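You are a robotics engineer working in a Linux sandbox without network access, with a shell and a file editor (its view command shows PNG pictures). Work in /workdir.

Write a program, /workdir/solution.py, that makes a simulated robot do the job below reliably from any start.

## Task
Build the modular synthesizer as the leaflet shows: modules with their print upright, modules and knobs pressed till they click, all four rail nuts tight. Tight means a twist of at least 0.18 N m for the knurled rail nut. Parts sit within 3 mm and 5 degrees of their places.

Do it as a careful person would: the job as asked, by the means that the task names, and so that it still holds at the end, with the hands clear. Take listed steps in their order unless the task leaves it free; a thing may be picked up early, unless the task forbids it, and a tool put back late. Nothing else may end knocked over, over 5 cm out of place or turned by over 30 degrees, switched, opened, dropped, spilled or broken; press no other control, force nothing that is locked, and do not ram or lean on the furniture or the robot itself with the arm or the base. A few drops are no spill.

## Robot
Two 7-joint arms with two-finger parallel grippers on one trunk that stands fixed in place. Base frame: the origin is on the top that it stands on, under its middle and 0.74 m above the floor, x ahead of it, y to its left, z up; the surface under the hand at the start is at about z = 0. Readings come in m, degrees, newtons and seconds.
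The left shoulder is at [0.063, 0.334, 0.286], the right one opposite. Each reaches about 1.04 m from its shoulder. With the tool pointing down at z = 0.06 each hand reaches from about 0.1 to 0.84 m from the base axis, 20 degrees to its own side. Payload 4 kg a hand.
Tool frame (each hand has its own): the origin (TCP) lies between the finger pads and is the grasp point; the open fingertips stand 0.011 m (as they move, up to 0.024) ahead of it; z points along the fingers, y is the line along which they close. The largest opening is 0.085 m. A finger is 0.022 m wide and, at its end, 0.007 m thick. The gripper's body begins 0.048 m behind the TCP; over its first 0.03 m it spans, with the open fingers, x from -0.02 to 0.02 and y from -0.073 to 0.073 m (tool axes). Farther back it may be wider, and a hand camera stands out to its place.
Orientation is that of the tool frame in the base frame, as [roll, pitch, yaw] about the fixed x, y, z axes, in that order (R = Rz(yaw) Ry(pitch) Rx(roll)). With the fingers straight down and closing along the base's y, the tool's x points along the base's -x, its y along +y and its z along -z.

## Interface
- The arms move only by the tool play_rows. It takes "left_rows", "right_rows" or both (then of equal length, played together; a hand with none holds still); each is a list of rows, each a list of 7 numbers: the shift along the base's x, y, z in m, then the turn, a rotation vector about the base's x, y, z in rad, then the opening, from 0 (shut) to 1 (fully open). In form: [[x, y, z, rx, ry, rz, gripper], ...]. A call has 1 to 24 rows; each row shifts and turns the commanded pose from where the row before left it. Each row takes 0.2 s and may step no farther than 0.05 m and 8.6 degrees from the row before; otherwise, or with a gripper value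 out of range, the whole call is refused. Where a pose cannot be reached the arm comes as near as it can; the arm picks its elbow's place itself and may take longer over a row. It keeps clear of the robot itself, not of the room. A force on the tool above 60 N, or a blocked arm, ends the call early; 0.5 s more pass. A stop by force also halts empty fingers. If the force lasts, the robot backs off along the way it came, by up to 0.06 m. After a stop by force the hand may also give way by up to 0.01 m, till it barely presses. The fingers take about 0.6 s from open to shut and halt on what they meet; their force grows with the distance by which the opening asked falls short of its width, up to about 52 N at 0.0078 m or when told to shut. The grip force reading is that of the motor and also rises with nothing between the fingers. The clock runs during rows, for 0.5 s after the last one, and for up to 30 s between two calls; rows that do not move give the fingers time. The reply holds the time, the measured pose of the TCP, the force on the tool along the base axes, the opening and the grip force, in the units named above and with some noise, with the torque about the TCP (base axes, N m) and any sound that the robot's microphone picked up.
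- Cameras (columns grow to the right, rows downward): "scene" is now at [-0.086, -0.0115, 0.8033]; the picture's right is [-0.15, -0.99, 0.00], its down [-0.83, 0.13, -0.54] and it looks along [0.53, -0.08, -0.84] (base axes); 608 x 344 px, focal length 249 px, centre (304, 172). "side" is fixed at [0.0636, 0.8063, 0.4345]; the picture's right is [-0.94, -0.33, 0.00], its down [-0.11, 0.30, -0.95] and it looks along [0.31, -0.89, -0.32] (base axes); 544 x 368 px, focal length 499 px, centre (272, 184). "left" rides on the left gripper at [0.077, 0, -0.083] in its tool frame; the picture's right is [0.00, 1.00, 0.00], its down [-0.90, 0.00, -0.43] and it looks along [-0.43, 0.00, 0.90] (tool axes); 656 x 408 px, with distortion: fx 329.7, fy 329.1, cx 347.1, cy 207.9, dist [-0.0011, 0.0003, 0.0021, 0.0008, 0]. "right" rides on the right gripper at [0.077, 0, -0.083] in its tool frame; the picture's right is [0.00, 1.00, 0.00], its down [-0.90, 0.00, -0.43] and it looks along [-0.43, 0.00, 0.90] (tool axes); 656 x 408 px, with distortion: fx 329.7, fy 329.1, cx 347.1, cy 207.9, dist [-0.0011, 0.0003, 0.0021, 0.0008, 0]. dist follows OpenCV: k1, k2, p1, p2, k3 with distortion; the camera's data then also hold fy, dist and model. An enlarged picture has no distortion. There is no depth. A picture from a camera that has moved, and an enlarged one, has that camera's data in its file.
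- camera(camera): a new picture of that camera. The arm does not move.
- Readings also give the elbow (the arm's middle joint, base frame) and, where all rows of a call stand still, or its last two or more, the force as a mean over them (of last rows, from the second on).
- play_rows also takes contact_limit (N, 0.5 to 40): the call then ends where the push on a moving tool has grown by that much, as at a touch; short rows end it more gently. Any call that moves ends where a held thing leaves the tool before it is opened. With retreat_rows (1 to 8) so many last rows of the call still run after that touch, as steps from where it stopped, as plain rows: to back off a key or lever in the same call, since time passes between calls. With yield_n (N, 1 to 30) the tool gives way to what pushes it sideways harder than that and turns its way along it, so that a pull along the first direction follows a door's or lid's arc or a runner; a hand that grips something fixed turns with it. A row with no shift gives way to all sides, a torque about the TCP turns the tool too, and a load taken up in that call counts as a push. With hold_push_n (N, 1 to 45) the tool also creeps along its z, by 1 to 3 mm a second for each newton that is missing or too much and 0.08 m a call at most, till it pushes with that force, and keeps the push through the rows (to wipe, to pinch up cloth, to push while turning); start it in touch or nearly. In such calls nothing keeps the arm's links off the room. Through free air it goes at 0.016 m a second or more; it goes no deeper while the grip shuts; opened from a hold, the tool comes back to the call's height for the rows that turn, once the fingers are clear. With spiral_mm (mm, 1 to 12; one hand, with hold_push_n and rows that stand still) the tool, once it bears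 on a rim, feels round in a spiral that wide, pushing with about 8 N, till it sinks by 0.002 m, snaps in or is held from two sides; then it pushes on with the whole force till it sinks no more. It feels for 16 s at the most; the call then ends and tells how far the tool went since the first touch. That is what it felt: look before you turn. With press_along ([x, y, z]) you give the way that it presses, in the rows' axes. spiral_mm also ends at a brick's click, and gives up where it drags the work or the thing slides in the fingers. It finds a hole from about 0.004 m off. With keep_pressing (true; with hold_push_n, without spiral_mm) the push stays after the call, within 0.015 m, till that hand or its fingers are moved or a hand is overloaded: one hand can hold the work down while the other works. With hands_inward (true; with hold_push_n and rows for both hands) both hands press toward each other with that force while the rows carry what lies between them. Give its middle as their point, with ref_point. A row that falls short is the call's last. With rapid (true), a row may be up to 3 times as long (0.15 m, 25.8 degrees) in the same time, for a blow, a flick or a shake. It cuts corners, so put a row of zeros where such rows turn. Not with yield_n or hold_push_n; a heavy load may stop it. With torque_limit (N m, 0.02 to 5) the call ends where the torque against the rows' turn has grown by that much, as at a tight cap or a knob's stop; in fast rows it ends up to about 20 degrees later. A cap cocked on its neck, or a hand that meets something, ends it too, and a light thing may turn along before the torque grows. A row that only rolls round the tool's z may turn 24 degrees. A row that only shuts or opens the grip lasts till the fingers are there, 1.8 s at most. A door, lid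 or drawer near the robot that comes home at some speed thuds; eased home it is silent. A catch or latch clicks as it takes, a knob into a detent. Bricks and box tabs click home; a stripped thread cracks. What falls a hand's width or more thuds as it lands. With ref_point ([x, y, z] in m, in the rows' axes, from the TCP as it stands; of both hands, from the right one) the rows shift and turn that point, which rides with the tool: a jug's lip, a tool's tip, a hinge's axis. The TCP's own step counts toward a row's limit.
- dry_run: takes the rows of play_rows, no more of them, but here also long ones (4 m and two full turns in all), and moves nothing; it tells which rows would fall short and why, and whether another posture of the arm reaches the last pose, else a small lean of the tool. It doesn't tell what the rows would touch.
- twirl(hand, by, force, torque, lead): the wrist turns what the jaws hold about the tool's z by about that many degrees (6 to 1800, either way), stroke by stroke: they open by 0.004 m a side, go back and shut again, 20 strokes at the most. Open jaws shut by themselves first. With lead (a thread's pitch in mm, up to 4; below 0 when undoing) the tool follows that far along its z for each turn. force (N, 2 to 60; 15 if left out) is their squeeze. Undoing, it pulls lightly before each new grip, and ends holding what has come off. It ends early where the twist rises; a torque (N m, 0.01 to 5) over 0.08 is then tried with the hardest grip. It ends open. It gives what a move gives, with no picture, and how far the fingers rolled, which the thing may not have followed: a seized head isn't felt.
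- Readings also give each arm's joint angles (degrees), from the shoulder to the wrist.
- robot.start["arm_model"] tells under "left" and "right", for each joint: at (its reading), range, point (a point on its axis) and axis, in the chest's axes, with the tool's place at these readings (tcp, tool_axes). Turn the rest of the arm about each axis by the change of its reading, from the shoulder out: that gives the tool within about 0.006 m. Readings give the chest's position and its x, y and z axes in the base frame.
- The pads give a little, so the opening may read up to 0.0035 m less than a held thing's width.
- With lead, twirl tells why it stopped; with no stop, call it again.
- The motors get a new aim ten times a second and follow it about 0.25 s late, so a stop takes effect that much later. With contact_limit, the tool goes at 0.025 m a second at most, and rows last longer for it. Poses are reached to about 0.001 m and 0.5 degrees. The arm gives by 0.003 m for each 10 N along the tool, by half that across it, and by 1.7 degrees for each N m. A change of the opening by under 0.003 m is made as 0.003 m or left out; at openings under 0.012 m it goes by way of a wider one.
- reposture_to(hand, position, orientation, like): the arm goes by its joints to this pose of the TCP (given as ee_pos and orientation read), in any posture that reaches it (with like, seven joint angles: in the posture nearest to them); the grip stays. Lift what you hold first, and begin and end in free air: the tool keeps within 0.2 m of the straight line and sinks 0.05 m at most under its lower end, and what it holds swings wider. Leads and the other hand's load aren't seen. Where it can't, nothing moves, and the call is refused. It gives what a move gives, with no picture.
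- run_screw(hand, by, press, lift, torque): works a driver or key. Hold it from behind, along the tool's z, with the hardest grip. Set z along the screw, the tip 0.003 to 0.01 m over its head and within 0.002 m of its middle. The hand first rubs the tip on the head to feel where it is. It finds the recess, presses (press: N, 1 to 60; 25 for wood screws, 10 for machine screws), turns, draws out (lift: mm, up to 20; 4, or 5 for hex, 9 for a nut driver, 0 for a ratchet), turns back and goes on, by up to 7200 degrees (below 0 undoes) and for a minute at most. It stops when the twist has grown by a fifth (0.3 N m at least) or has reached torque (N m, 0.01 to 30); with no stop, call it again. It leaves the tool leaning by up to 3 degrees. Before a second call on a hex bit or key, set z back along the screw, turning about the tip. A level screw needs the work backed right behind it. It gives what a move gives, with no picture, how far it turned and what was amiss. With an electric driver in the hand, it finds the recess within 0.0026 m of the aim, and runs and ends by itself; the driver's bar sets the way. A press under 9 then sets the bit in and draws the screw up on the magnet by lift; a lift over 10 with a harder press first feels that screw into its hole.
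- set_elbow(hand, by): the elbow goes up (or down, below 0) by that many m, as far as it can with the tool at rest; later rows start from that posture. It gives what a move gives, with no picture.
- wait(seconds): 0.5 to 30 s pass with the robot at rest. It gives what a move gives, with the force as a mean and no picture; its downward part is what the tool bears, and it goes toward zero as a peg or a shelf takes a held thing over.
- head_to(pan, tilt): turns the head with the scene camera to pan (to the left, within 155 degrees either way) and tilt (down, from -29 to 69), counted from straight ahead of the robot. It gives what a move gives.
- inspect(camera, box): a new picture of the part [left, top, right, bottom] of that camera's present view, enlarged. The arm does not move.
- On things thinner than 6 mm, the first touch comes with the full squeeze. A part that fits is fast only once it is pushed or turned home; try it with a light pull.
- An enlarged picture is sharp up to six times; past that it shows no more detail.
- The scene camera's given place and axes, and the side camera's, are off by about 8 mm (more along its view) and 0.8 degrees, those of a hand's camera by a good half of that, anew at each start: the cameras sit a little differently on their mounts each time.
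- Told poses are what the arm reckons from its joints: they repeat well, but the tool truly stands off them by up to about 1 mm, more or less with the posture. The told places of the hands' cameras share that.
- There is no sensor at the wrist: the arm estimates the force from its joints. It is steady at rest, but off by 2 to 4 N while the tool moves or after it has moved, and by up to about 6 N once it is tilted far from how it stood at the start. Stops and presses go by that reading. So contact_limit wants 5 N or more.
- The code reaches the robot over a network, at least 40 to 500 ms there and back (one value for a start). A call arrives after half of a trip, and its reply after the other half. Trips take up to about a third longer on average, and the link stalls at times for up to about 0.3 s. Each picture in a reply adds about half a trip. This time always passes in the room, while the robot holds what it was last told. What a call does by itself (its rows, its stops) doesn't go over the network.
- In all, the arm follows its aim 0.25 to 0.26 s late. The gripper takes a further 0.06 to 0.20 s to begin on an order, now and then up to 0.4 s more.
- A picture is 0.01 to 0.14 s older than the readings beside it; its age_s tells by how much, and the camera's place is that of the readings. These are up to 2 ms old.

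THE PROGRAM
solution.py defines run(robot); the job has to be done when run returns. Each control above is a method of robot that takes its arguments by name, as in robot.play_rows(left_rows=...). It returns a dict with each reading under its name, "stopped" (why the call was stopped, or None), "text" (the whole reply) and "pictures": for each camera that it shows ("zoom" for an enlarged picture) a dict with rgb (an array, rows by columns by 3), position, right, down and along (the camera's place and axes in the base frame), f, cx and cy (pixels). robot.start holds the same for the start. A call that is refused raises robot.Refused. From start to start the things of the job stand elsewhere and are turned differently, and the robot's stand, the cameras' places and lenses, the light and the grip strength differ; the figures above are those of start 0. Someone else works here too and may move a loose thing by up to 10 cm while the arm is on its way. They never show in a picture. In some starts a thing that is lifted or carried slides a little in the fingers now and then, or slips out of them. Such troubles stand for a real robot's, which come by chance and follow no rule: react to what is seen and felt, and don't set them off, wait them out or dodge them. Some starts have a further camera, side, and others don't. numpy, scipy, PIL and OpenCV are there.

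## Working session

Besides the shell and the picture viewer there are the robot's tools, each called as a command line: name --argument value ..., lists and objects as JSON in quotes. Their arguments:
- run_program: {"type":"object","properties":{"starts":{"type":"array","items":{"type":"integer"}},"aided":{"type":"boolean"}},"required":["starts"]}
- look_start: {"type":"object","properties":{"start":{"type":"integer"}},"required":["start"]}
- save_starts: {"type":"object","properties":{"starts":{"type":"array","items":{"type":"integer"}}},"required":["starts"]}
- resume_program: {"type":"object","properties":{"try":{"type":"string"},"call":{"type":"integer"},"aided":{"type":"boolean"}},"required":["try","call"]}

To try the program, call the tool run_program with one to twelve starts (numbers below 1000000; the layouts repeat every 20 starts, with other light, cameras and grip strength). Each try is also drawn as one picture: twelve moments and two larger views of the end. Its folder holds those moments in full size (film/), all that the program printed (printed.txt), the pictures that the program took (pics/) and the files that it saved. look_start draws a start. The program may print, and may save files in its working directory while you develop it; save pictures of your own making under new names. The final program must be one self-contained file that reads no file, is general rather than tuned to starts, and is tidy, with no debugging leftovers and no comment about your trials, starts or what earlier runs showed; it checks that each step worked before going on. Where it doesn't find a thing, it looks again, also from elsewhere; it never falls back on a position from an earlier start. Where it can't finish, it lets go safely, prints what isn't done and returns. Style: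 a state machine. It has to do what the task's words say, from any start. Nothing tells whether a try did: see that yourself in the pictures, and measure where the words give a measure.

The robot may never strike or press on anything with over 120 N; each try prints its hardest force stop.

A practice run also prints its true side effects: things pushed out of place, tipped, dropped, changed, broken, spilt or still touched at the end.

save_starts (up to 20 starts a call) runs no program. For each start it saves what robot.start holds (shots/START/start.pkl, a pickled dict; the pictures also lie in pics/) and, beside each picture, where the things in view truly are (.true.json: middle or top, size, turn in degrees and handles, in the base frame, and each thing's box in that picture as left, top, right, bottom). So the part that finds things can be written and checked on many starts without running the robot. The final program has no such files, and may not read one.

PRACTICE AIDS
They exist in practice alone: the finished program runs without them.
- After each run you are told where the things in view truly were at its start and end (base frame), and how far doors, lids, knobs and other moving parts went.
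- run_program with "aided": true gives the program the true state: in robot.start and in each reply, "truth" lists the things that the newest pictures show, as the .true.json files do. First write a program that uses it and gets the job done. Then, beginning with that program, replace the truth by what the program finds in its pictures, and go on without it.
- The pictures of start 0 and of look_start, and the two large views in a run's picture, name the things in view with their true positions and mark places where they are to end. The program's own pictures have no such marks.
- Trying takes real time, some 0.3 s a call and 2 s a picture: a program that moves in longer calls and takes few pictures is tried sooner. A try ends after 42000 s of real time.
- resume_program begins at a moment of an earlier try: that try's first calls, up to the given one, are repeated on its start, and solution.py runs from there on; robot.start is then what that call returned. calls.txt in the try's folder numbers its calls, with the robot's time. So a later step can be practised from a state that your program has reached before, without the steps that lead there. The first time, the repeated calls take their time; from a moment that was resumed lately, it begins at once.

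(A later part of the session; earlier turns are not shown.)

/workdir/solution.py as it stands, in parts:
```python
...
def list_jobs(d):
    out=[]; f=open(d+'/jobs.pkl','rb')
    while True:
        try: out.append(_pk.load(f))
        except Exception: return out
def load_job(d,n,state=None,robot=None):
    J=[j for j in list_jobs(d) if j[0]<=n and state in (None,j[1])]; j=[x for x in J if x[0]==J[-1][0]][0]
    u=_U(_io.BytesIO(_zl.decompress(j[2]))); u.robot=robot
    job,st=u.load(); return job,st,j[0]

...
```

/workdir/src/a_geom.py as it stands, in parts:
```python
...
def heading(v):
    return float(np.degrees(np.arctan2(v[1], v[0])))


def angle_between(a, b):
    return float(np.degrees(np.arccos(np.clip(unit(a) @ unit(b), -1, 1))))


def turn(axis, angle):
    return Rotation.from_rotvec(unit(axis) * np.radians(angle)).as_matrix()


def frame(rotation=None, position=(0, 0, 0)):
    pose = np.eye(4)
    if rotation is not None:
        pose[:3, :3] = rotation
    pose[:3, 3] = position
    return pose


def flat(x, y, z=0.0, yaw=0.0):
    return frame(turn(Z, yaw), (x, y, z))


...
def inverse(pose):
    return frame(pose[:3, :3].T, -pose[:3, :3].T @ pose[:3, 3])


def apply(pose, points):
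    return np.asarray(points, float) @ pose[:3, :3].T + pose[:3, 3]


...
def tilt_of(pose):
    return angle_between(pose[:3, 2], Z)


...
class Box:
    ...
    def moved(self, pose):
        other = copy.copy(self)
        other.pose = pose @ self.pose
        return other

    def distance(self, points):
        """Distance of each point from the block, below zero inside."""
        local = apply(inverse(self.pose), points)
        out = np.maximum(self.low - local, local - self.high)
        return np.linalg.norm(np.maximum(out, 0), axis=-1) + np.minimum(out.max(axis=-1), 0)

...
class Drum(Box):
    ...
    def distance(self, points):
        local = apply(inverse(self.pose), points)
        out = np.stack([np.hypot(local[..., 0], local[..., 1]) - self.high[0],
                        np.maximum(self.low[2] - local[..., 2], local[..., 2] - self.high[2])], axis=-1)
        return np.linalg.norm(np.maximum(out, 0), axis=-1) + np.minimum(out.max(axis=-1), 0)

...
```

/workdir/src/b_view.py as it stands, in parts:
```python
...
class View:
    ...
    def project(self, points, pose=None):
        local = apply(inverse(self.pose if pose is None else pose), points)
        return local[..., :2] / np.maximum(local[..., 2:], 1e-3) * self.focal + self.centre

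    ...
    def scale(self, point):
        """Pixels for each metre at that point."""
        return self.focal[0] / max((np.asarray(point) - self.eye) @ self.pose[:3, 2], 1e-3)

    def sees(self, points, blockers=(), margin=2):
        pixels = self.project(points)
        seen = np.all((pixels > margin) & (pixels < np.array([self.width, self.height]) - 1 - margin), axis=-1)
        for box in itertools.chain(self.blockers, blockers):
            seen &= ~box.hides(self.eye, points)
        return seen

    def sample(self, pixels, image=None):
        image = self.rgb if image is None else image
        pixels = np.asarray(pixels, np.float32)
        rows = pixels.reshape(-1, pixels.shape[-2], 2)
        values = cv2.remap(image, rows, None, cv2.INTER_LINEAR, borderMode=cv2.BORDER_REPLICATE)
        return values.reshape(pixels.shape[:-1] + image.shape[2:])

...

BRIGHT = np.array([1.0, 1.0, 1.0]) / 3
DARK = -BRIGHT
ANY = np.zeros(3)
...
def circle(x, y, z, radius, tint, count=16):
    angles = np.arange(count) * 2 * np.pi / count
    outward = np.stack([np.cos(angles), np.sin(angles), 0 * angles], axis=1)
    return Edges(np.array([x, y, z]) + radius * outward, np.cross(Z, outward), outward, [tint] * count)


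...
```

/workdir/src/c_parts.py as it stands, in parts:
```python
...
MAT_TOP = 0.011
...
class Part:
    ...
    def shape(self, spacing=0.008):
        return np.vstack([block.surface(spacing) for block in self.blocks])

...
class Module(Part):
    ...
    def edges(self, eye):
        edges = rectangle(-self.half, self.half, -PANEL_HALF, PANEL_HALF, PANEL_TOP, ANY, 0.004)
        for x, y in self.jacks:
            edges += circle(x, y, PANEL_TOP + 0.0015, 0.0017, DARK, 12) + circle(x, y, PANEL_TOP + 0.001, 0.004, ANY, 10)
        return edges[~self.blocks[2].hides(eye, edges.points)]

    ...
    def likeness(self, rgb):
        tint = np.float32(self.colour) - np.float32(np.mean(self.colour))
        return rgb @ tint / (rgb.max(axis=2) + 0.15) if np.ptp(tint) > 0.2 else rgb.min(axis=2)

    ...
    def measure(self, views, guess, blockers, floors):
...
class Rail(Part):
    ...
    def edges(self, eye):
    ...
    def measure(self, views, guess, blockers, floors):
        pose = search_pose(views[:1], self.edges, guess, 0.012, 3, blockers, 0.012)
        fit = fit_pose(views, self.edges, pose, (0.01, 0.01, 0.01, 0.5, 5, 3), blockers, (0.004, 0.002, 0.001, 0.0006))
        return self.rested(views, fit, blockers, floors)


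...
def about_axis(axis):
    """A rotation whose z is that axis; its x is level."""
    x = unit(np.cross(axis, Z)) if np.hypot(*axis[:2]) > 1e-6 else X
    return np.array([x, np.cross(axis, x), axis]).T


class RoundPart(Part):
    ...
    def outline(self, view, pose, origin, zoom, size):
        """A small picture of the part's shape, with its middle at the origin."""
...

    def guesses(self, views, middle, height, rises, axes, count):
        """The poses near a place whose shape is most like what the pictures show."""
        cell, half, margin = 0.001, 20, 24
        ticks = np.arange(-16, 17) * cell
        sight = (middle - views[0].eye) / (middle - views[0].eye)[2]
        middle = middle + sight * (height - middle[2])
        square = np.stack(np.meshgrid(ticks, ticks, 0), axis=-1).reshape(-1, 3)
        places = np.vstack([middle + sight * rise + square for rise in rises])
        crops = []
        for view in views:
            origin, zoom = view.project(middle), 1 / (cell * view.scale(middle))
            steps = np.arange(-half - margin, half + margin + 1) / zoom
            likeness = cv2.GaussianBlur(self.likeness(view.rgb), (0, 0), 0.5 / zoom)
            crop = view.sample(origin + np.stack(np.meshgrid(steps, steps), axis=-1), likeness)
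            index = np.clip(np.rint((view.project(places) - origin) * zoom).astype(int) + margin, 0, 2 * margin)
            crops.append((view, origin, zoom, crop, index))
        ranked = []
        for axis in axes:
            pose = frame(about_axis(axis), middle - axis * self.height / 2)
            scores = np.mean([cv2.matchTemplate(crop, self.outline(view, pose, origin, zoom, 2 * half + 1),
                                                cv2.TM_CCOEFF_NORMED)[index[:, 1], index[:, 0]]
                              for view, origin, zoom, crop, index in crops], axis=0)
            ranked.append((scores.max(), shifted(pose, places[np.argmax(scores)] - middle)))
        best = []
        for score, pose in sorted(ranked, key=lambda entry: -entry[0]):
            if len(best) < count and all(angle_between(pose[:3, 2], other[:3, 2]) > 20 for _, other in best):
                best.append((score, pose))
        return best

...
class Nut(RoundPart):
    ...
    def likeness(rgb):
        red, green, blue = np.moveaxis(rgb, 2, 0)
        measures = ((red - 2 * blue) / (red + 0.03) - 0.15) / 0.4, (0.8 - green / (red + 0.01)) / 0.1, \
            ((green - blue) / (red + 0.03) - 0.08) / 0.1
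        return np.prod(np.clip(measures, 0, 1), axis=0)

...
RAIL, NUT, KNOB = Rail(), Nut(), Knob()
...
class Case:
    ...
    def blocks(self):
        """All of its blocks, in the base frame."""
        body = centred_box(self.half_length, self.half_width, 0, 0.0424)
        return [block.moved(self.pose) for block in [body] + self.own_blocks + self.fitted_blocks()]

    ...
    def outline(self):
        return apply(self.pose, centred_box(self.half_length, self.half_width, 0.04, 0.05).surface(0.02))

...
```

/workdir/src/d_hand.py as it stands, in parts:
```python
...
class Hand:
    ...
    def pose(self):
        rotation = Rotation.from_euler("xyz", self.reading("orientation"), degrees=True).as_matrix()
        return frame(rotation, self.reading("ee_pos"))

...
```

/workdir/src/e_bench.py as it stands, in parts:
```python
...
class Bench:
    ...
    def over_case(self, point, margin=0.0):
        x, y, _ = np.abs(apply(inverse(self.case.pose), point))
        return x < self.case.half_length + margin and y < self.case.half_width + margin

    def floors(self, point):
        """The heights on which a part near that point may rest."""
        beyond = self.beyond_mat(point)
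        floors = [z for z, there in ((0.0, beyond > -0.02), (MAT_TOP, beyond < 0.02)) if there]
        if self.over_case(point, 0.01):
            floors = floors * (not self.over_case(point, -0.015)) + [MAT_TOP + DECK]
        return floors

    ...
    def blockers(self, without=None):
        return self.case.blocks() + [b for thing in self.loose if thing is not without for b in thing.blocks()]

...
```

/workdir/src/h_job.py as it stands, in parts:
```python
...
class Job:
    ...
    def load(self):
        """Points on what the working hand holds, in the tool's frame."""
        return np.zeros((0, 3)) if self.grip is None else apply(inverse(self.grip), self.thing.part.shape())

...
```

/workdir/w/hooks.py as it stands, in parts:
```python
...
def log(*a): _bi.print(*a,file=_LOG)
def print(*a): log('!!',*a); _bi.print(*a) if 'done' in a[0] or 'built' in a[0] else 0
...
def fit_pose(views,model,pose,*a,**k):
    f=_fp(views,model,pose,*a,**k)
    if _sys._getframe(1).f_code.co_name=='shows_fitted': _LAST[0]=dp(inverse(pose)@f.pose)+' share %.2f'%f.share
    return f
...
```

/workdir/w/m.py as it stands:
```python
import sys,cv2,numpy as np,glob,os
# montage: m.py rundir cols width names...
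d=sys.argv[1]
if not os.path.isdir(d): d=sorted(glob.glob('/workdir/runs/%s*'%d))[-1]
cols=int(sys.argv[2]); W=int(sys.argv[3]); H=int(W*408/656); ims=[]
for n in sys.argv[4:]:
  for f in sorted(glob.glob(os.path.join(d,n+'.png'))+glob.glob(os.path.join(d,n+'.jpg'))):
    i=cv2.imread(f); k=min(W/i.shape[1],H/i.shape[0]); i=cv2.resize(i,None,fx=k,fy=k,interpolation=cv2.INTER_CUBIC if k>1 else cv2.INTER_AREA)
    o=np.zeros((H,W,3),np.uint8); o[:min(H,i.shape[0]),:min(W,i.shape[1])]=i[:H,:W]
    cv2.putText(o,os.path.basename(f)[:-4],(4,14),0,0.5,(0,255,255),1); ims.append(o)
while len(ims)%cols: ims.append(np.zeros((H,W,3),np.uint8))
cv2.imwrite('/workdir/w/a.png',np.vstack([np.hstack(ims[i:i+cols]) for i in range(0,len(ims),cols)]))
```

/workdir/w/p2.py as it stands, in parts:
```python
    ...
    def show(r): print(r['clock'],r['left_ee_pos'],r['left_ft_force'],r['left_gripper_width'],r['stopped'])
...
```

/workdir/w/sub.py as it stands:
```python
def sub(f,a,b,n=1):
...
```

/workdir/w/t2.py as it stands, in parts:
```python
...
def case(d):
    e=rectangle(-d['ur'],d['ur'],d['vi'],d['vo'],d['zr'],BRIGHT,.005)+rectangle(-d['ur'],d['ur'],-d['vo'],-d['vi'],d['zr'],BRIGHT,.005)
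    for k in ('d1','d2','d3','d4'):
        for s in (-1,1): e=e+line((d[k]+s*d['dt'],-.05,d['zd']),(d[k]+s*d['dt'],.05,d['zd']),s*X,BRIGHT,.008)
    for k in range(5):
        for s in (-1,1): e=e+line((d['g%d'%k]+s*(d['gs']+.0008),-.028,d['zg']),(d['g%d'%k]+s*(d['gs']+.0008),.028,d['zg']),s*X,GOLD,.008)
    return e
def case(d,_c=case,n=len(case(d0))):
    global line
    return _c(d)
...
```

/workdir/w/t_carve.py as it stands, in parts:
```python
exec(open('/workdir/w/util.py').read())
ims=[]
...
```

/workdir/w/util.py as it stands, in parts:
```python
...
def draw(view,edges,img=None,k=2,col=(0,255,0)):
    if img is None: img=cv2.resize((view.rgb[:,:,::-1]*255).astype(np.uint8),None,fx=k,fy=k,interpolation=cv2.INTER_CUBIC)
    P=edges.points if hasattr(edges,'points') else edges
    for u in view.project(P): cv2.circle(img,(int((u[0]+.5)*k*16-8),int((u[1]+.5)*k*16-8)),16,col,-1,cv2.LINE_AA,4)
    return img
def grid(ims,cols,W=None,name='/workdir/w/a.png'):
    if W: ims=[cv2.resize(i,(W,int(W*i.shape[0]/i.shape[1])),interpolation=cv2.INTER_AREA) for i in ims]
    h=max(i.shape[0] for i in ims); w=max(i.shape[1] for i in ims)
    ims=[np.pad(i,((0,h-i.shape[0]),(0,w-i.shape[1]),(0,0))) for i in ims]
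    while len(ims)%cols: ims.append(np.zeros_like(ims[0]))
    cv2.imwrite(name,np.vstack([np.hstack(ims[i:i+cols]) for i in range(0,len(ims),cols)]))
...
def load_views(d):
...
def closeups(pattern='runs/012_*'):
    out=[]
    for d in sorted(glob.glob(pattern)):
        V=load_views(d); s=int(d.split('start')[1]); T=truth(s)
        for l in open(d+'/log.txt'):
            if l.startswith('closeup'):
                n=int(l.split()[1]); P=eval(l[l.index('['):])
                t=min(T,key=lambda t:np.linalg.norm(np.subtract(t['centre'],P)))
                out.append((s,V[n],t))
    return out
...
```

```bash
cd /workdir && cat > w/t.py <<'E'
exec(open('w/util.py').read())
out=[]
for d in ('runs/016_start28','runs/016_start0'):
  V=load_views(d); J=list_jobs(d)
  for l in open(d+'/log.txt'):
    m=re.match(r'\s+measure v\[(\d+)\] (knob|rail nut) \[(.*?)\] yaw (\S+) tilt (\S+) share (\S+)',l)
    if m:
        n=int(m.group(1)); jj=[j for j in J if j[0]<n and j[1]=='FIND'][-1]
        job,st,k=load_job(d,jj[0],'FIND'); t=job.thing; part=t.part
        P=np.array(m.group(3).split(),float)/1000
        ghost=job.bench.over_case(P,.02)
        if not ghost and float(m.group(5))<3 and n%3: continue
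        v=V[n]; bl=job.bench.blockers(t)
        f=part.measure([v],t.pose,bl,job.bench.floors(t.middle))
        e=part.edges(apply(inverse(f.pose),v.eye)); vis=v.sees(apply(f.pose,e.points),bl).mean()
        sc=part.guesses([v],apply(f.pose,part.middle),apply(f.pose,part.middle)[2],[0],[f.pose[:3,2]],1)[0][0]
        f2=fit_pose([v],part.edges,f.pose,(.0003,.0003,.0003,1,1,0),(),(.0006,))
        inside=min(b.distance(apply(f.pose,part.shape())).min() for b in job.case.blocks())
        print(n,part.name,'GHOST' if ghost else 'real ','tilt %3.0f share %.2f vis %.2f all %.2f templ %.2f inside %.1f'%(tilt_of(f.pose),f.share,vis,f2.share,sc,inside*1000))
for s,v,t in closeups():
    part={'module knob':KNOB,'knurled rail nut':NUT}.get(t['name'])
    if not part: continue
    g=flat(*(np.array(t['centre'])-part.middle))
    f=part.measure([v],g,[],[0,MAT_TOP])
    if tilt_of(f.pose)<3 and f.share>.7: continue
    sc=part.guesses([v],apply(f.pose,part.middle),apply(f.pose,part.middle)[2],[0],[f.pose[:3,2]],1)[0][0]
    print(s,v.n,part.name,'tilt %3.0f share %.2f templ %.2f'%(tilt_of(f.pose),f.share,sc))
E
time python w/t.py
```

```text
816 knob real  tilt   0 share 0.93 vis 1.00 all 0.89 templ 0.81 inside 38.7
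852 knob real  tilt   0 share 0.82 vis 1.00 all 0.82 templ 0.84 inside 85.3
1053 knob real  tilt   0 share 0.90 vis 1.00 all 0.91 templ 0.83 inside 262.8
1077 knob real  tilt   0 share 0.91 vis 1.00 all 0.95 templ 0.90 inside 103.7
1181 knob real  tilt  90 share 0.94 vis 1.00 all 0.94 templ 0.88 inside 304.3
1210 knob real  tilt  94 share 0.92 vis 1.00 all 0.92 templ 0.79 inside 210.6
1258 knob GHOST tilt  87 share 0.21 vis 0.68 all 0.17 templ 0.45 inside -4.3
1262 knob GHOST tilt 132 share 0.69 vis 0.16 all 0.26 templ 0.58 inside -18.0
1270 knob GHOST tilt  90 share 0.51 vis 0.47 all 0.28 templ 0.46 inside -12.6
1278 knob GHOST tilt  91 share 0.50 vis 0.61 all 0.16 templ 0.46 inside -13.1
1286 knob GHOST tilt   0 share 0.48 vis 0.23 all 0.27 templ 0.32 inside -2.9
1291 knob GHOST tilt 127 share 0.42 vis 1.00 all 0.40 templ 0.58 inside 3.8
1302 knob real  tilt 145 share 0.16 vis 1.00 all 0.17 templ 0.63 inside 209.3
1307 knob real  tilt  92 share 0.47 vis 1.00 all 0.41 templ 0.65 inside 263.6
1316 knob real  tilt  87 share 0.37 vis 1.00 all 0.38 templ 0.77 inside 262.7
1325 knob real  tilt  98 share 0.19 vis 1.00 all 0.19 templ 0.57 inside 238.0
1329 knob real  tilt  90 share 0.24 vis 1.00 all 0.24 templ 0.40 inside 207.1
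1342 knob GHOST tilt  90 share 0.25 vis 0.73 all 0.27 templ 0.60 inside -1.5
1347 knob GHOST tilt  90 share 0.29 vis 0.90 all 0.28 templ 0.62 inside -1.2
1354 knob GHOST tilt  90 share 0.28 vis 0.87 all 0.17 templ 0.59 inside -2.1
1358 knob GHOST tilt  91 share 0.35 vis 0.66 all 0.26 templ 0.60 inside -1.4
1371 knob real  tilt  93 share 0.83 vis 1.00 all 0.84 templ 0.66 inside 257.6
1113 rail nut real  tilt   0 share 0.86 vis 1.00 all 0.81 templ 0.96 inside 237.4
1158 rail nut real  tilt  95 share 0.28 vis 1.00 all 0.25 templ 0.61 inside 381.7
1206 knob real  tilt   0 share 0.88 vis 1.00 all 0.88 templ 0.79 inside 25.8
1275 knob real  tilt   0 share 0.94 vis 1.00 all 0.94 templ 0.94 inside 178.3
1344 knob real  tilt   0 share 0.83 vis 1.00 all 0.84 templ 0.76 inside 269.7
1434 knob real  tilt   0 share 0.89 vis 1.00 all 0.91 templ 0.68 inside 218.5
1527 knob GHOST tilt  88 share 0.34 vis 0.72 all 0.30 templ 0.60 inside 0.1
1541 knob GHOST tilt  63 share 0.40 vis 0.13 all 0.12 templ 0.63 inside -12.6
1550 knob GHOST tilt  85 share 0.34 vis 0.89 all 0.30 templ 0.63 inside 0.1
1559 knob GHOST tilt  93 share 0.37 vis 1.00 all 0.37 templ 0.77 inside -0.2
1573 knob GHOST tilt 104 share 0.55 vis 0.39 all 0.32 templ 0.78 inside -12.5
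1586 knob GHOST tilt 132 share 0.47 vis 0.19 all 0.15 templ 0.64 inside -15.1
1593 knob GHOST tilt 111 share 0.42 vis 0.40 all 0.25 templ 0.69 inside -11.9
1600 knob real  tilt  90 share 0.25 vis 1.00 all 0.24 templ 0.41 inside 24.8
1620 knob real  tilt   0 share 0.81 vis 1.00 all 0.86 templ 0.69 inside 73.0
1644 knob real  tilt   0 share 0.85 vis 1.00 all 0.90 templ 0.70 inside 72.8
1660 knob real  tilt  90 share 0.25 vis 1.00 all 0.26 templ 0.33 inside 22.5
1672 knob GHOST tilt  90 share 0.29 vis 0.78 all 0.25 templ 0.68 inside -2.2
1676 knob GHOST tilt  89 share 0.30 vis 0.69 all 0.26 templ 0.61 inside -2.4
1684 knob GHOST tilt  66 share 0.36 vis 0.45 all 0.14 templ 0.58 inside -7.0
1713 knob real  tilt   0 share 0.85 vis 1.00 all 0.86 templ 0.70 inside 72.9
1750 knob GHOST tilt 113 share 0.37 vis 0.90 all 0.34 templ 0.66 inside -0.4
1785 knob real  tilt   0 share 0.71 vis 1.00 all 0.74 templ 0.71 inside 72.6
21 39 rail nut tilt  90 share 0.77 templ 0.86
21 43 rail nut tilt  90 share 0.83 templ 0.99
22 36 rail nut tilt  88 share 0.35 templ 0.52
22 40 rail nut tilt  25 share 0.77 templ 0.97
22 50 knob tilt  89 share 0.74 templ 0.90
22 54 knob tilt  92 share 0.87 templ 0.92
23 36 rail nut tilt  16 share 0.80 templ 0.96
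23 40 rail nut tilt  27 share 0.91 templ 0.98
23 50 knob tilt  89 share 0.76 templ 0.89
23 54 knob tilt  89 share 0.78 templ 0.87
25 39 rail nut tilt  52 share 0.86 templ 0.98
25 43 rail nut tilt  53 share 0.77 templ 0.98
25 50 knob tilt  88 share 0.37 templ 0.32
25 54 knob tilt  90 share 0.75 templ 0.79
26 39 knob tilt  93 share 0.38 templ 0.27
26 43 knob tilt  90 share 0.88 templ 0.80
28 42 knob tilt  89 share 0.82 templ 0.85
28 46 knob tilt  90 share 0.89 templ 0.95
29 36 rail nut tilt  90 share 0.74 templ 0.97
29 40 rail nut tilt  93 share 0.76 templ 0.98
29 47 rail nut tilt  90 share 0.78 templ 0.86
29 51 rail nut tilt  90 share 0.85 templ 0.98
30 39 rail nut tilt  90 share 0.71 templ 0.98
30 43 rail nut tilt  89 share 0.74 templ 0.97
32 44 rail nut tilt  92 share 0.72 templ 0.97
32 48 rail nut tilt  91 share 0.71 templ 0.98
real	2m36.153s
user	2m32.596s
sys	0m2.033s
```

```bash
cd /workdir && python w/m.py 016_start28 3 440 v1306 v1307 v1316 v1324 v1325 v1370 && cp w/a.png w/b.png && python w/m.py 016_start0 3 440 v1157 v1158 v1600 v1308 v1309 v1785 && python - <<'E'
import cv2,numpy as np
a=cv2.imread('/workdir/w/b.png');b=cv2.imread('/workdir/w/a.png');cv2.imwrite('/workdir/w/a.png',np.vstack([a,b]))
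E
grep -B3 -A3 'v\[1158' runs/016_start0/log.txt | cut -c1-250
```

```text
FIND [1151 t2297 real 4542] rail nut [208.4 393.7 9.0]
   [1156 t2305.8] l set_e0 {'by': 0.2} p[220.7 401.0 152.7] o[180.0, 12.1, 30.3] F[1.0, 0.3, -1.6] w0.0851  ['left hand out of reach, approached as far as the arm can: row 1', array([ -7,   6,  20, 136,  -3,  50,   0], dtype=int32)]
    take_in v1157 kn1.0(397,-456) kn1.0(333,-351) ou0.7(268,202) ra0.7(208,393) kn0.9(389,-503) kn0.9(375,-598) kn0.9(330,-592) kn0.8(219,-541) ra0.6(552,-572) kn0.9(222,-369) kn0.6(392,-13) kn0.9(204,-415) 
    measure v[1158] rail nut [204.1 392.1 11.5] yaw 1.51 tilt 95.23 share 0.28 
CHOOSE [1158 t2306 real 4555] l elbow 0.70 j[ -7   6  20 136  -3  50   0]
FIND [1158 t2306 real 4555] rail nut [552.6 -572.6 20.0]
   [1163 t2315.0] r set_e0 {'by': 0.2} p[508.3 -541.2 138.4] o[-179.9, -15.3, -29.9] F[-0.8, -1.3, -1.1] w0.0381  ['right hand out of reach, approached as far as the arm can: row 1', array([-10,  27,  19, 108, -16,  30,   9], dtype=int32)]
```

View /workdir/w/a.png

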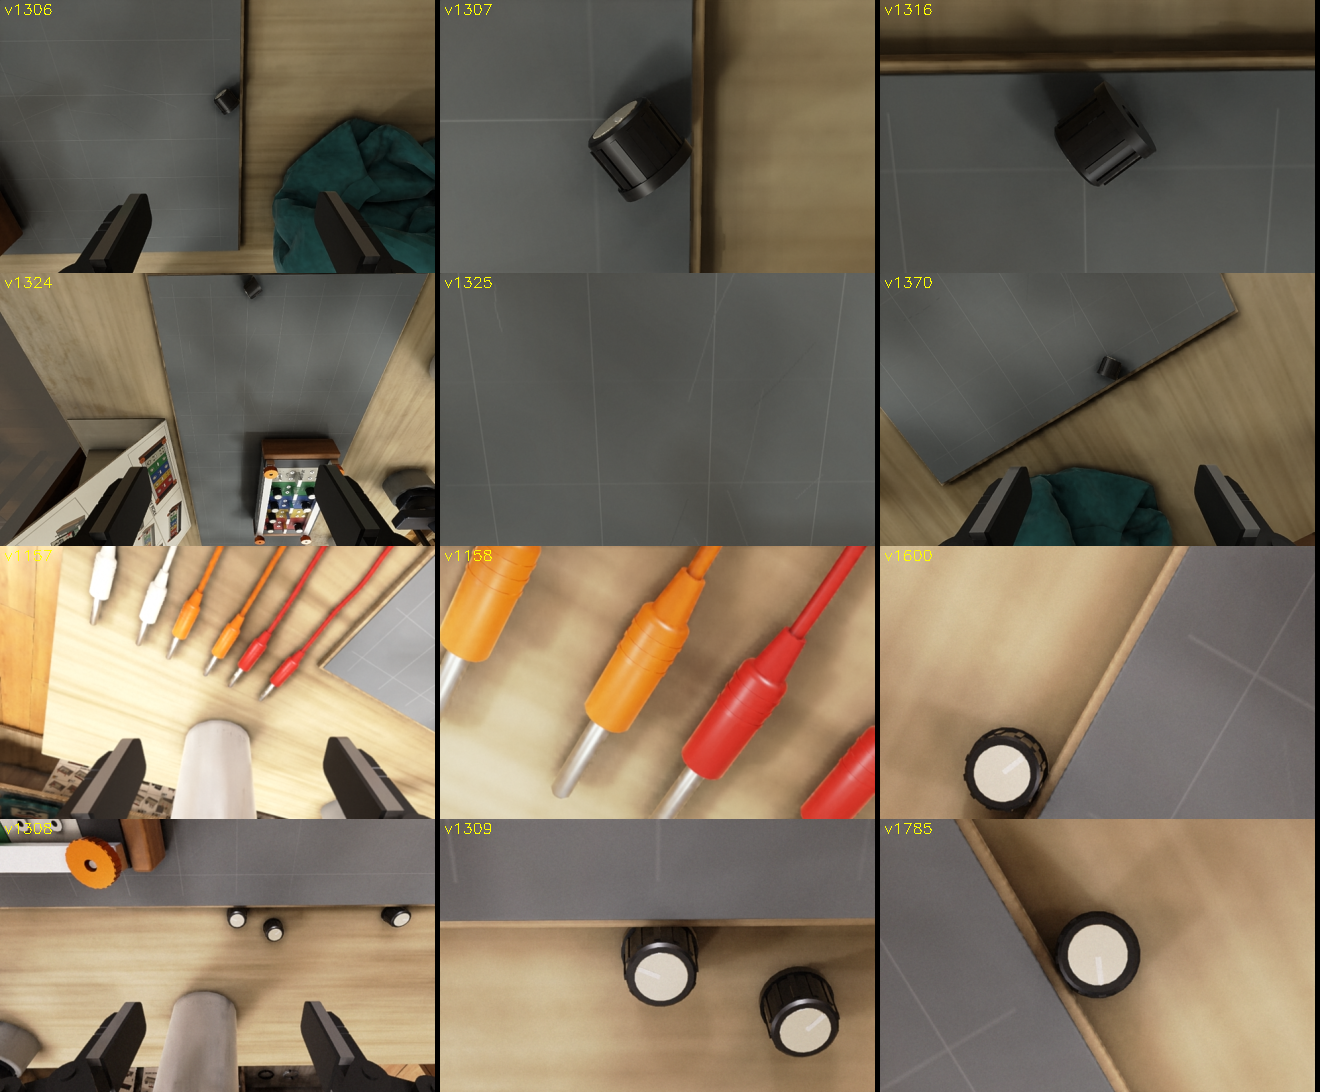

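```bash
cd /workdir && grep -A32 'FIND \[129[0-9]' runs/016_start28/log.txt | grep -v -e set_e -e CHOOSE | cut -c1-200 | head -40; grep -B4 -A2 'v\[1600' runs/016_start0/log.txt | cut -c1-200
```

```text
FIND [1294 t2744 real 6140] knob [431.6 -377.4 140.8]
    take_in v1301 ou0.2(593,449) ra0.6(173,590) cl0.1(428,86) kn0.6(431,-377) kn0.5(404,-437) 
    measure v[1302] knob [436.4 -349.7 158.8] yaw -145.33 tilt 144.86 share 0.16 
FIND [1302 t2758 real 6159] knob [404.0 -437.2 17.0]
    take_in v1306 ou0.2(593,449) ra0.6(173,590) cl0.1(428,86) kn0.3(431,-377) kn0.5(405,-438) 
    measure v[1307] knob [407.1 -430.8 9.2] yaw 140.78 tilt 89.43 share 0.46 
    measure v[1307, 1311] knob [414.8 -436.9 9.4] yaw 98.80 tilt 85.45 share 0.33 (3.6s)
FIND [1311 t2771 real 6181] knob [405.5 -438.6 17.0]
    take_in v1315 ou0.2(593,449) ra0.6(173,590) cl0.1(428,86) kn0.3(431,-377) kn0.5(404,-431) 
    measure v[1316] knob [414.1 -435.4 21.6] yaw 117.06 tilt 87.35 share 0.36 
    measure v[1316, 1320] knob [397.5 -438.7 20.6] yaw -71.29 tilt 92.46 share 0.28 (3.7s)
FIND [1320 t2786 real 6208] knob [431.6 -377.4 140.8]
    take_in v1324 ou0.2(593,449) ra0.6(173,590) cl0.1(428,86) kn0.2(431,-377) 
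    measure v[1325] knob [437.2 -398.4 144.3] yaw -5.74 tilt 98.26 share 0.19 
FIND [1325 t2794 real 6220] knob [431.6 -377.4 140.8]
    take_in v1328 ou0.2(593,449) ra0.6(173,590) cl0.1(428,86) kn0.1(431,-377) 
    measure v[1329] knob [465.6 -370.9 20.1] yaw 6.12 tilt 89.78 share 0.24 
SEARCH [1329 t2800 real 6229] 
    take_in v1333 ou0.2(593,449) ra0.6(173,590) cl0.1(428,86) 
    take_in v1337 ou0.2(593,449) ra0.6(173,590) cl0.1(428,86) kn0.3(339,-141) 
    measure v[1593, 1596] knob [399.5 -4.2 68.2] yaw 77.44 tilt 88.00 share 0.31 
CHOOSE [1596 t3138 real 6498] r elbow 0.62 j[50 37 11 78  2 72 48]
FIND [1596 t3138 real 6498] knob [230.6 -345.0 17.0]
    take_in v1599 ou0.7(268,202) ra0.5(208,393) kn0.3(230,-344) kn0.9(221,-373) 
    measure v[1600] knob [243.3 -315.8 20.5] yaw 174.51 tilt 90.10 share 0.25 
CHOOSE [1600 t3144 real 6509] r elbow 0.70 j[-38  13 -10 133  -7  47 153]
FIND [1600 t3144 real 6509] knob [221.2 -373.4 16.5]
```

```bash
cd /workdir && cat > w/t.py <<'E'
exec(open('w/util.py').read())
V=load_views('runs/016_start28'); ims=[]
true=frame(about_axis(turn(Z,-52.3+90)@X),(.3972,-.4386,.0214))
for n in (1307,1316,1311,1320):
    v=V[n]; L=KNOB.likeness(v.rgb); L=np.uint8(255*(L-L.min())/np.ptp(L))
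    mid=np.array([.4055,-.4386,.017])
    G=KNOB.guesses([v],mid,MAT_TOP+KNOB.lying_height,[0],circle(0,0,0,1,ANY,48).points,8)
    print(n,[(round(s,2),round(heading(p[:3,2])),np.int32(apply(p,KNOB.middle)[:2]*1000).tolist(),round(fit_pose([v],KNOB.edges,p,(0.002,0.001,0.002,2,8,0),(),(.003,.002,.001,.0006)).share,2)) for s,p in G])
    p=G[0][1]
    ims+=[draw(v,KNOB.edges(apply(inverse(p),v.eye)).moved(p),k=1),cv2.cvtColor(L,cv2.COLOR_GRAY2BGR)]
grid(ims,4,330)
E
python w/t.py
```

```text
1307 [(np.float32(0.69), 82, [408, -436], np.float64(0.21)), (np.float32(0.68), -98, [407, -437], np.float64(0.21)), (np.float32(0.67), 60, [409, -436], np.float64(0.21)), (np.float32(0.66), 180, [408, -437], np.float64(0.29)), (np.float32(0.66), -8, [409, -436], np.float64(0.22)), (np.float32(0.65), 38, [409, -438], np.float64(0.47)), (np.float32(0.65), 105, [408, -437], np.float64(0.31)), (np.float32(0.64), -68, [409, -439], np.float64(0.27))]
1316 [(np.float32(0.78), 82, [407, -438], np.float64(0.3)), (np.float32(0.78), 45, [408, -438], np.float64(0.32)), (np.float32(0.78), -135, [407, -439], np.float64(0.28)), (np.float32(0.78), -158, [406, -439], np.float64(0.35)), (np.float32(0.78), 112, [407, -438], np.float64(0.28)), (np.float32(0.77), -45, [408, -439], np.float64(0.2)), (np.float32(0.77), 135, [408, -438], np.float64(0.3)), (np.float32(0.76), -22, [408, -438], np.float64(0.25))]
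1311 [(np.float32(0.77), 90, [407, -438], np.float64(0.27)), (np.float32(0.76), -142, [407, -438], np.float64(0.39)), (np.float32(0.76), 60, [408, -437], np.float64(0.19)), (np.float32(0.76), 38, [408, -438], np.float64(0.36)), (np.float32(0.76), -165, [407, -438], np.float64(0.23)), (np.float32(0.76), -38, [409, -439], np.float64(0.18)), (np.float32(0.76), 128, [408, -437], np.float64(0.31)), (np.float32(0.75), -8, [408, -438], np.float64(0.31))]
1320 [(np.float32(0.76), 15, [403, -439], np.float64(0.23)), (np.float32(0.76), 45, [403, -436], np.float64(0.84)), (np.float32(0.75), -165, [401, -440], np.float64(0.16)), (np.float32(0.75), 82, [403, -438], np.float64(0.21)), (np.float32(0.74), -90, [403, -441], np.float64(0.21)), (np.float32(0.74), 112, [402, -437], np.float64(0.38)), (np.float32(0.73), -68, [404, -440], np.float64(0.21)), (np.float32(0.73), -8, [403, -440], np.float64(0.34))]
```

View /workdir/w/a.png

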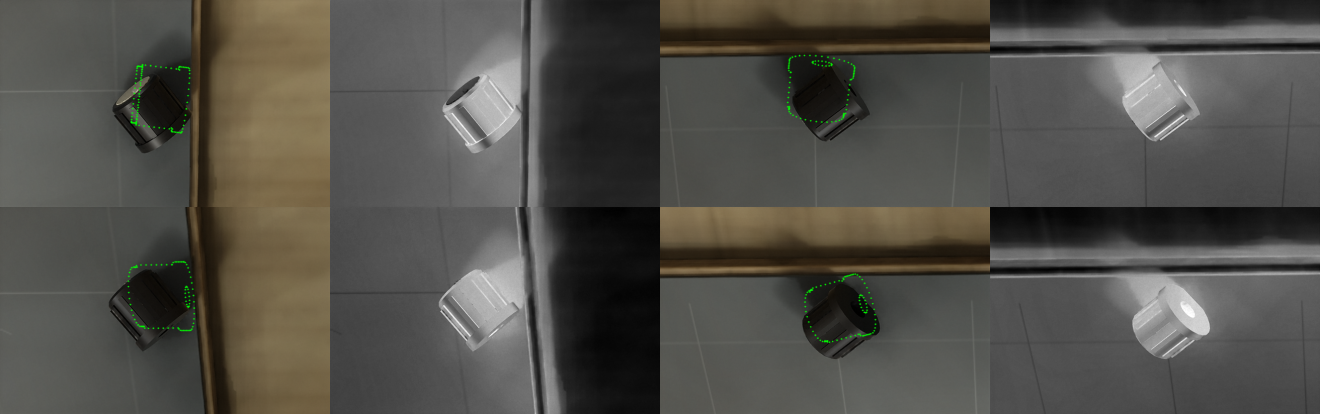

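```bash
cd /workdir && cat w/sub.py && cat > w/e.py <<'E'
from sub import sub
# --- oriented edge maps
sub('b','''BRIGHT = np.array([1.0, 1.0, 1.0]) / 3''','''def sharp_edges(view, pixels, reach, bins):
    """For each of some directions across an edge, how clear an edge lies within reach of these pixels."""
    light = np.log(cv2.GaussianBlur(view.rgb, (0, 0), 1.2) + 0.1)
    right, down = (cv2.Sobel(light, -1, dx, 1 - dx, scale=1 / 8) for dx in (1, 0))
    maps = []
    for angle in np.arange(bins) * np.pi / bins:
        cos, sin = np.float32(np.cos(angle)), np.float32(np.sin(angle))
        strength = np.maximum(np.abs(cos * right + sin * down) - 2 * np.abs(cos * down - sin * right), 0).max(axis=2)
        maps.append(view.sample(pixels, cv2.dilate(strength / (strength + 0.025), np.ones((int(2 * reach) | 1,) * 2))))
    return np.array(maps)


BRIGHT = np.array([1.0, 1.0, 1.0]) / 3''')
sub('c','''    def guesses(self, views, middle, height, rises, axes, count):
        """The poses near a place whose shape is most like what the pictures show."""
        cell, half, margin = 0.001, 20, 24
''','''    def edge_scores(self, view, pose, origin, zoom, maps, size):
        """How well the part's edges lie on those of a picture, for each shift of it."""
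        edges = self.edges(apply(inverse(pose), view.eye)).moved(pose)
        pixels = view.project(edges.points)
        along = view.project(edges.points + 1e-4 * edges.along) - pixels
        bins = np.rint(np.arctan2(along[:, 0], -along[:, 1]) / np.pi * len(maps)).astype(int) % len(maps)
        corners = np.clip(np.rint((pixels - origin) * zoom).astype(int) + size // 2, 0, size - 1)
        span = maps.shape[1] - size + 1
        return np.mean([maps[k, y:y + span, x:x + span] for k, (x, y) in zip(bins, corners)], axis=0)

    def guesses(self, views, middle, height, rises, axes, count):
        """The poses near a place whose shape and edges are most like what the pictures show."""
        cell, size, margin = 0.001, 41, 24
''')
sub('c','''            steps = np.arange(-half - margin, half + margin + 1) / zoom
            likeness = cv2.GaussianBlur(self.likeness(view.rgb), (0, 0), 0.5 / zoom)
            crop = view.sample(origin + np.stack(np.meshgrid(steps, steps), axis=-1), likeness)
            index = np.clip(np.rint((view.project(places) - origin) * zoom).astype(int) + margin, 0, 2 * margin)
            crops.append((view, origin, zoom, crop, index))
''','''            steps = np.arange(-(size // 2) - margin, size // 2 + margin + 1) / zoom
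            pixels = origin + np.stack(np.meshgrid(steps, steps), axis=-1)
            crop = view.sample(pixels, cv2.GaussianBlur(self.likeness(view.rgb), (0, 0), 0.5 / zoom))
            index = np.clip(np.rint((view.project(places) - origin) * zoom).astype(int) + margin, 0, 2 * margin)
            crops.append((view, origin, zoom, crop, sharp_edges(view, pixels, 0.8 / zoom, 12), index))
''')
sub('c','''            scores = np.mean([cv2.matchTemplate(crop, self.outline(view, pose, origin, zoom, 2 * half + 1),
                                                cv2.TM_CCOEFF_NORMED)[index[:, 1], index[:, 0]]
                              for view, origin, zoom, crop, index in crops], axis=0)
''','''            scores = np.mean([(cv2.matchTemplate(crop, self.outline(view, pose, origin, zoom, size), cv2.TM_CCOEFF_NORMED)
                               + 2 * self.edge_scores(view, pose, origin, zoom, maps, size))[index[:, 1], index[:, 0]]
                              for view, origin, zoom, crop, maps, index in crops], axis=0) / 2
''')
E
cd w && python e.py && cd .. && cat > w/t_round.py <<'E'
exec(open('w/util.py').read())
import time,os
if not os.path.exists('w/round.pkl'):
  D=[]
  for d in ('runs/016_start28','runs/016_start0'):
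    V=load_views(d)
    for l in open(d+'/log.txt'):
      m=re.match(r'\s+measure v\[(\d+)\] (knob|rail nut) \[(.*?)\] yaw (\S+) tilt (\S+) share (\S+)',l)
      if m and float(m.group(6))>.7 and (float(m.group(5))>3 or int(m.group(1))%3==0):
        P=np.array(m.group(3).split(),float)/1000; part=KNOB if m.group(2)=='knob' else NUT
        n=int(m.group(1)); f=part.measure([V[n]],flat(*P),[],[0,MAT_TOP])
        D.append((d,n,part.name,f.pose))
  V=load_views('runs/016_start28'); p=KNOB.measure([V[1371],V[1375]],flat(.403,-.436,.011),[],[0,MAT_TOP]).pose
  D+=[('runs/016_start28',n,'knob',p) for n in (1307,1311,1316,1320)]
  for s,v,t in closeups():
    part={'module knob':KNOB,'knurled rail nut':NUT}.get(t['name'])
    if not part: continue
    f=part.measure([v],flat(*(np.array(t['centre'])-part.middle)),[],[0,MAT_TOP])
    if f.share>.6 and (tilt_of(f.pose)>3 or f.share<.7): D.append(('runs/012_start%d'%s,v.n,part.name,f.pose))
  pickle.dump(D,open('w/round.pkl','wb'))
D=pickle.load(open('w/round.pkl','rb')); VV={}; rng=np.random.default_rng(0); bad=0; t0=time.time()
for d,n,name,pose in D:
    if d not in VV: VV={d:load_views(d)}
    v=VV[d][n]; part=KNOB if name=='knob' else NUT
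    mid=apply(pose,part.middle); g=flat(*(mid-part.middle+[*rng.uniform(-.007,.007,2),0]))
    f=part.measure([v],g,[],[0,MAT_TOP] if mid[2]<.018 or pose[2,3]<.005 else [MAT_TOP])
    e=np.linalg.norm(v.project(apply(f.pose,part.middle))-v.project(mid))/v.scale(mid); a=angle_between(f.pose[:3,2],pose[:3,2])
    if e>.001 or a>8 or f.share<.6: bad+=1; print(d,n,name,'err %.1f ang %.0f share %.2f tilt %.0f/%.0f'%(e*1000,a,f.share,tilt_of(f.pose),tilt_of(pose)))
print(bad,len(D),(time.time()-t0)/len(D))
E
time python w/t_round.py
```

```text
def sub(f,a,b,n=1):
    f=f if '/' in f else [x for x in __import__('glob').glob('/workdir/src/%s_*.py'%f)][0]
    s=open(f).read(); assert s.count(a)>=1,('MISSING',f,a[:80]); assert n==0 or s.count(a)==1,('MANY',f,a[:80]); open(f,'w').write(s.replace(a,b))
runs/012_start23 36 rail nut err 1.6 ang 12 share 0.78 tilt 28/16
1 45 3.1909948772854273
real	6m5.619s
user	5m56.141s
sys	0m4.517s
```

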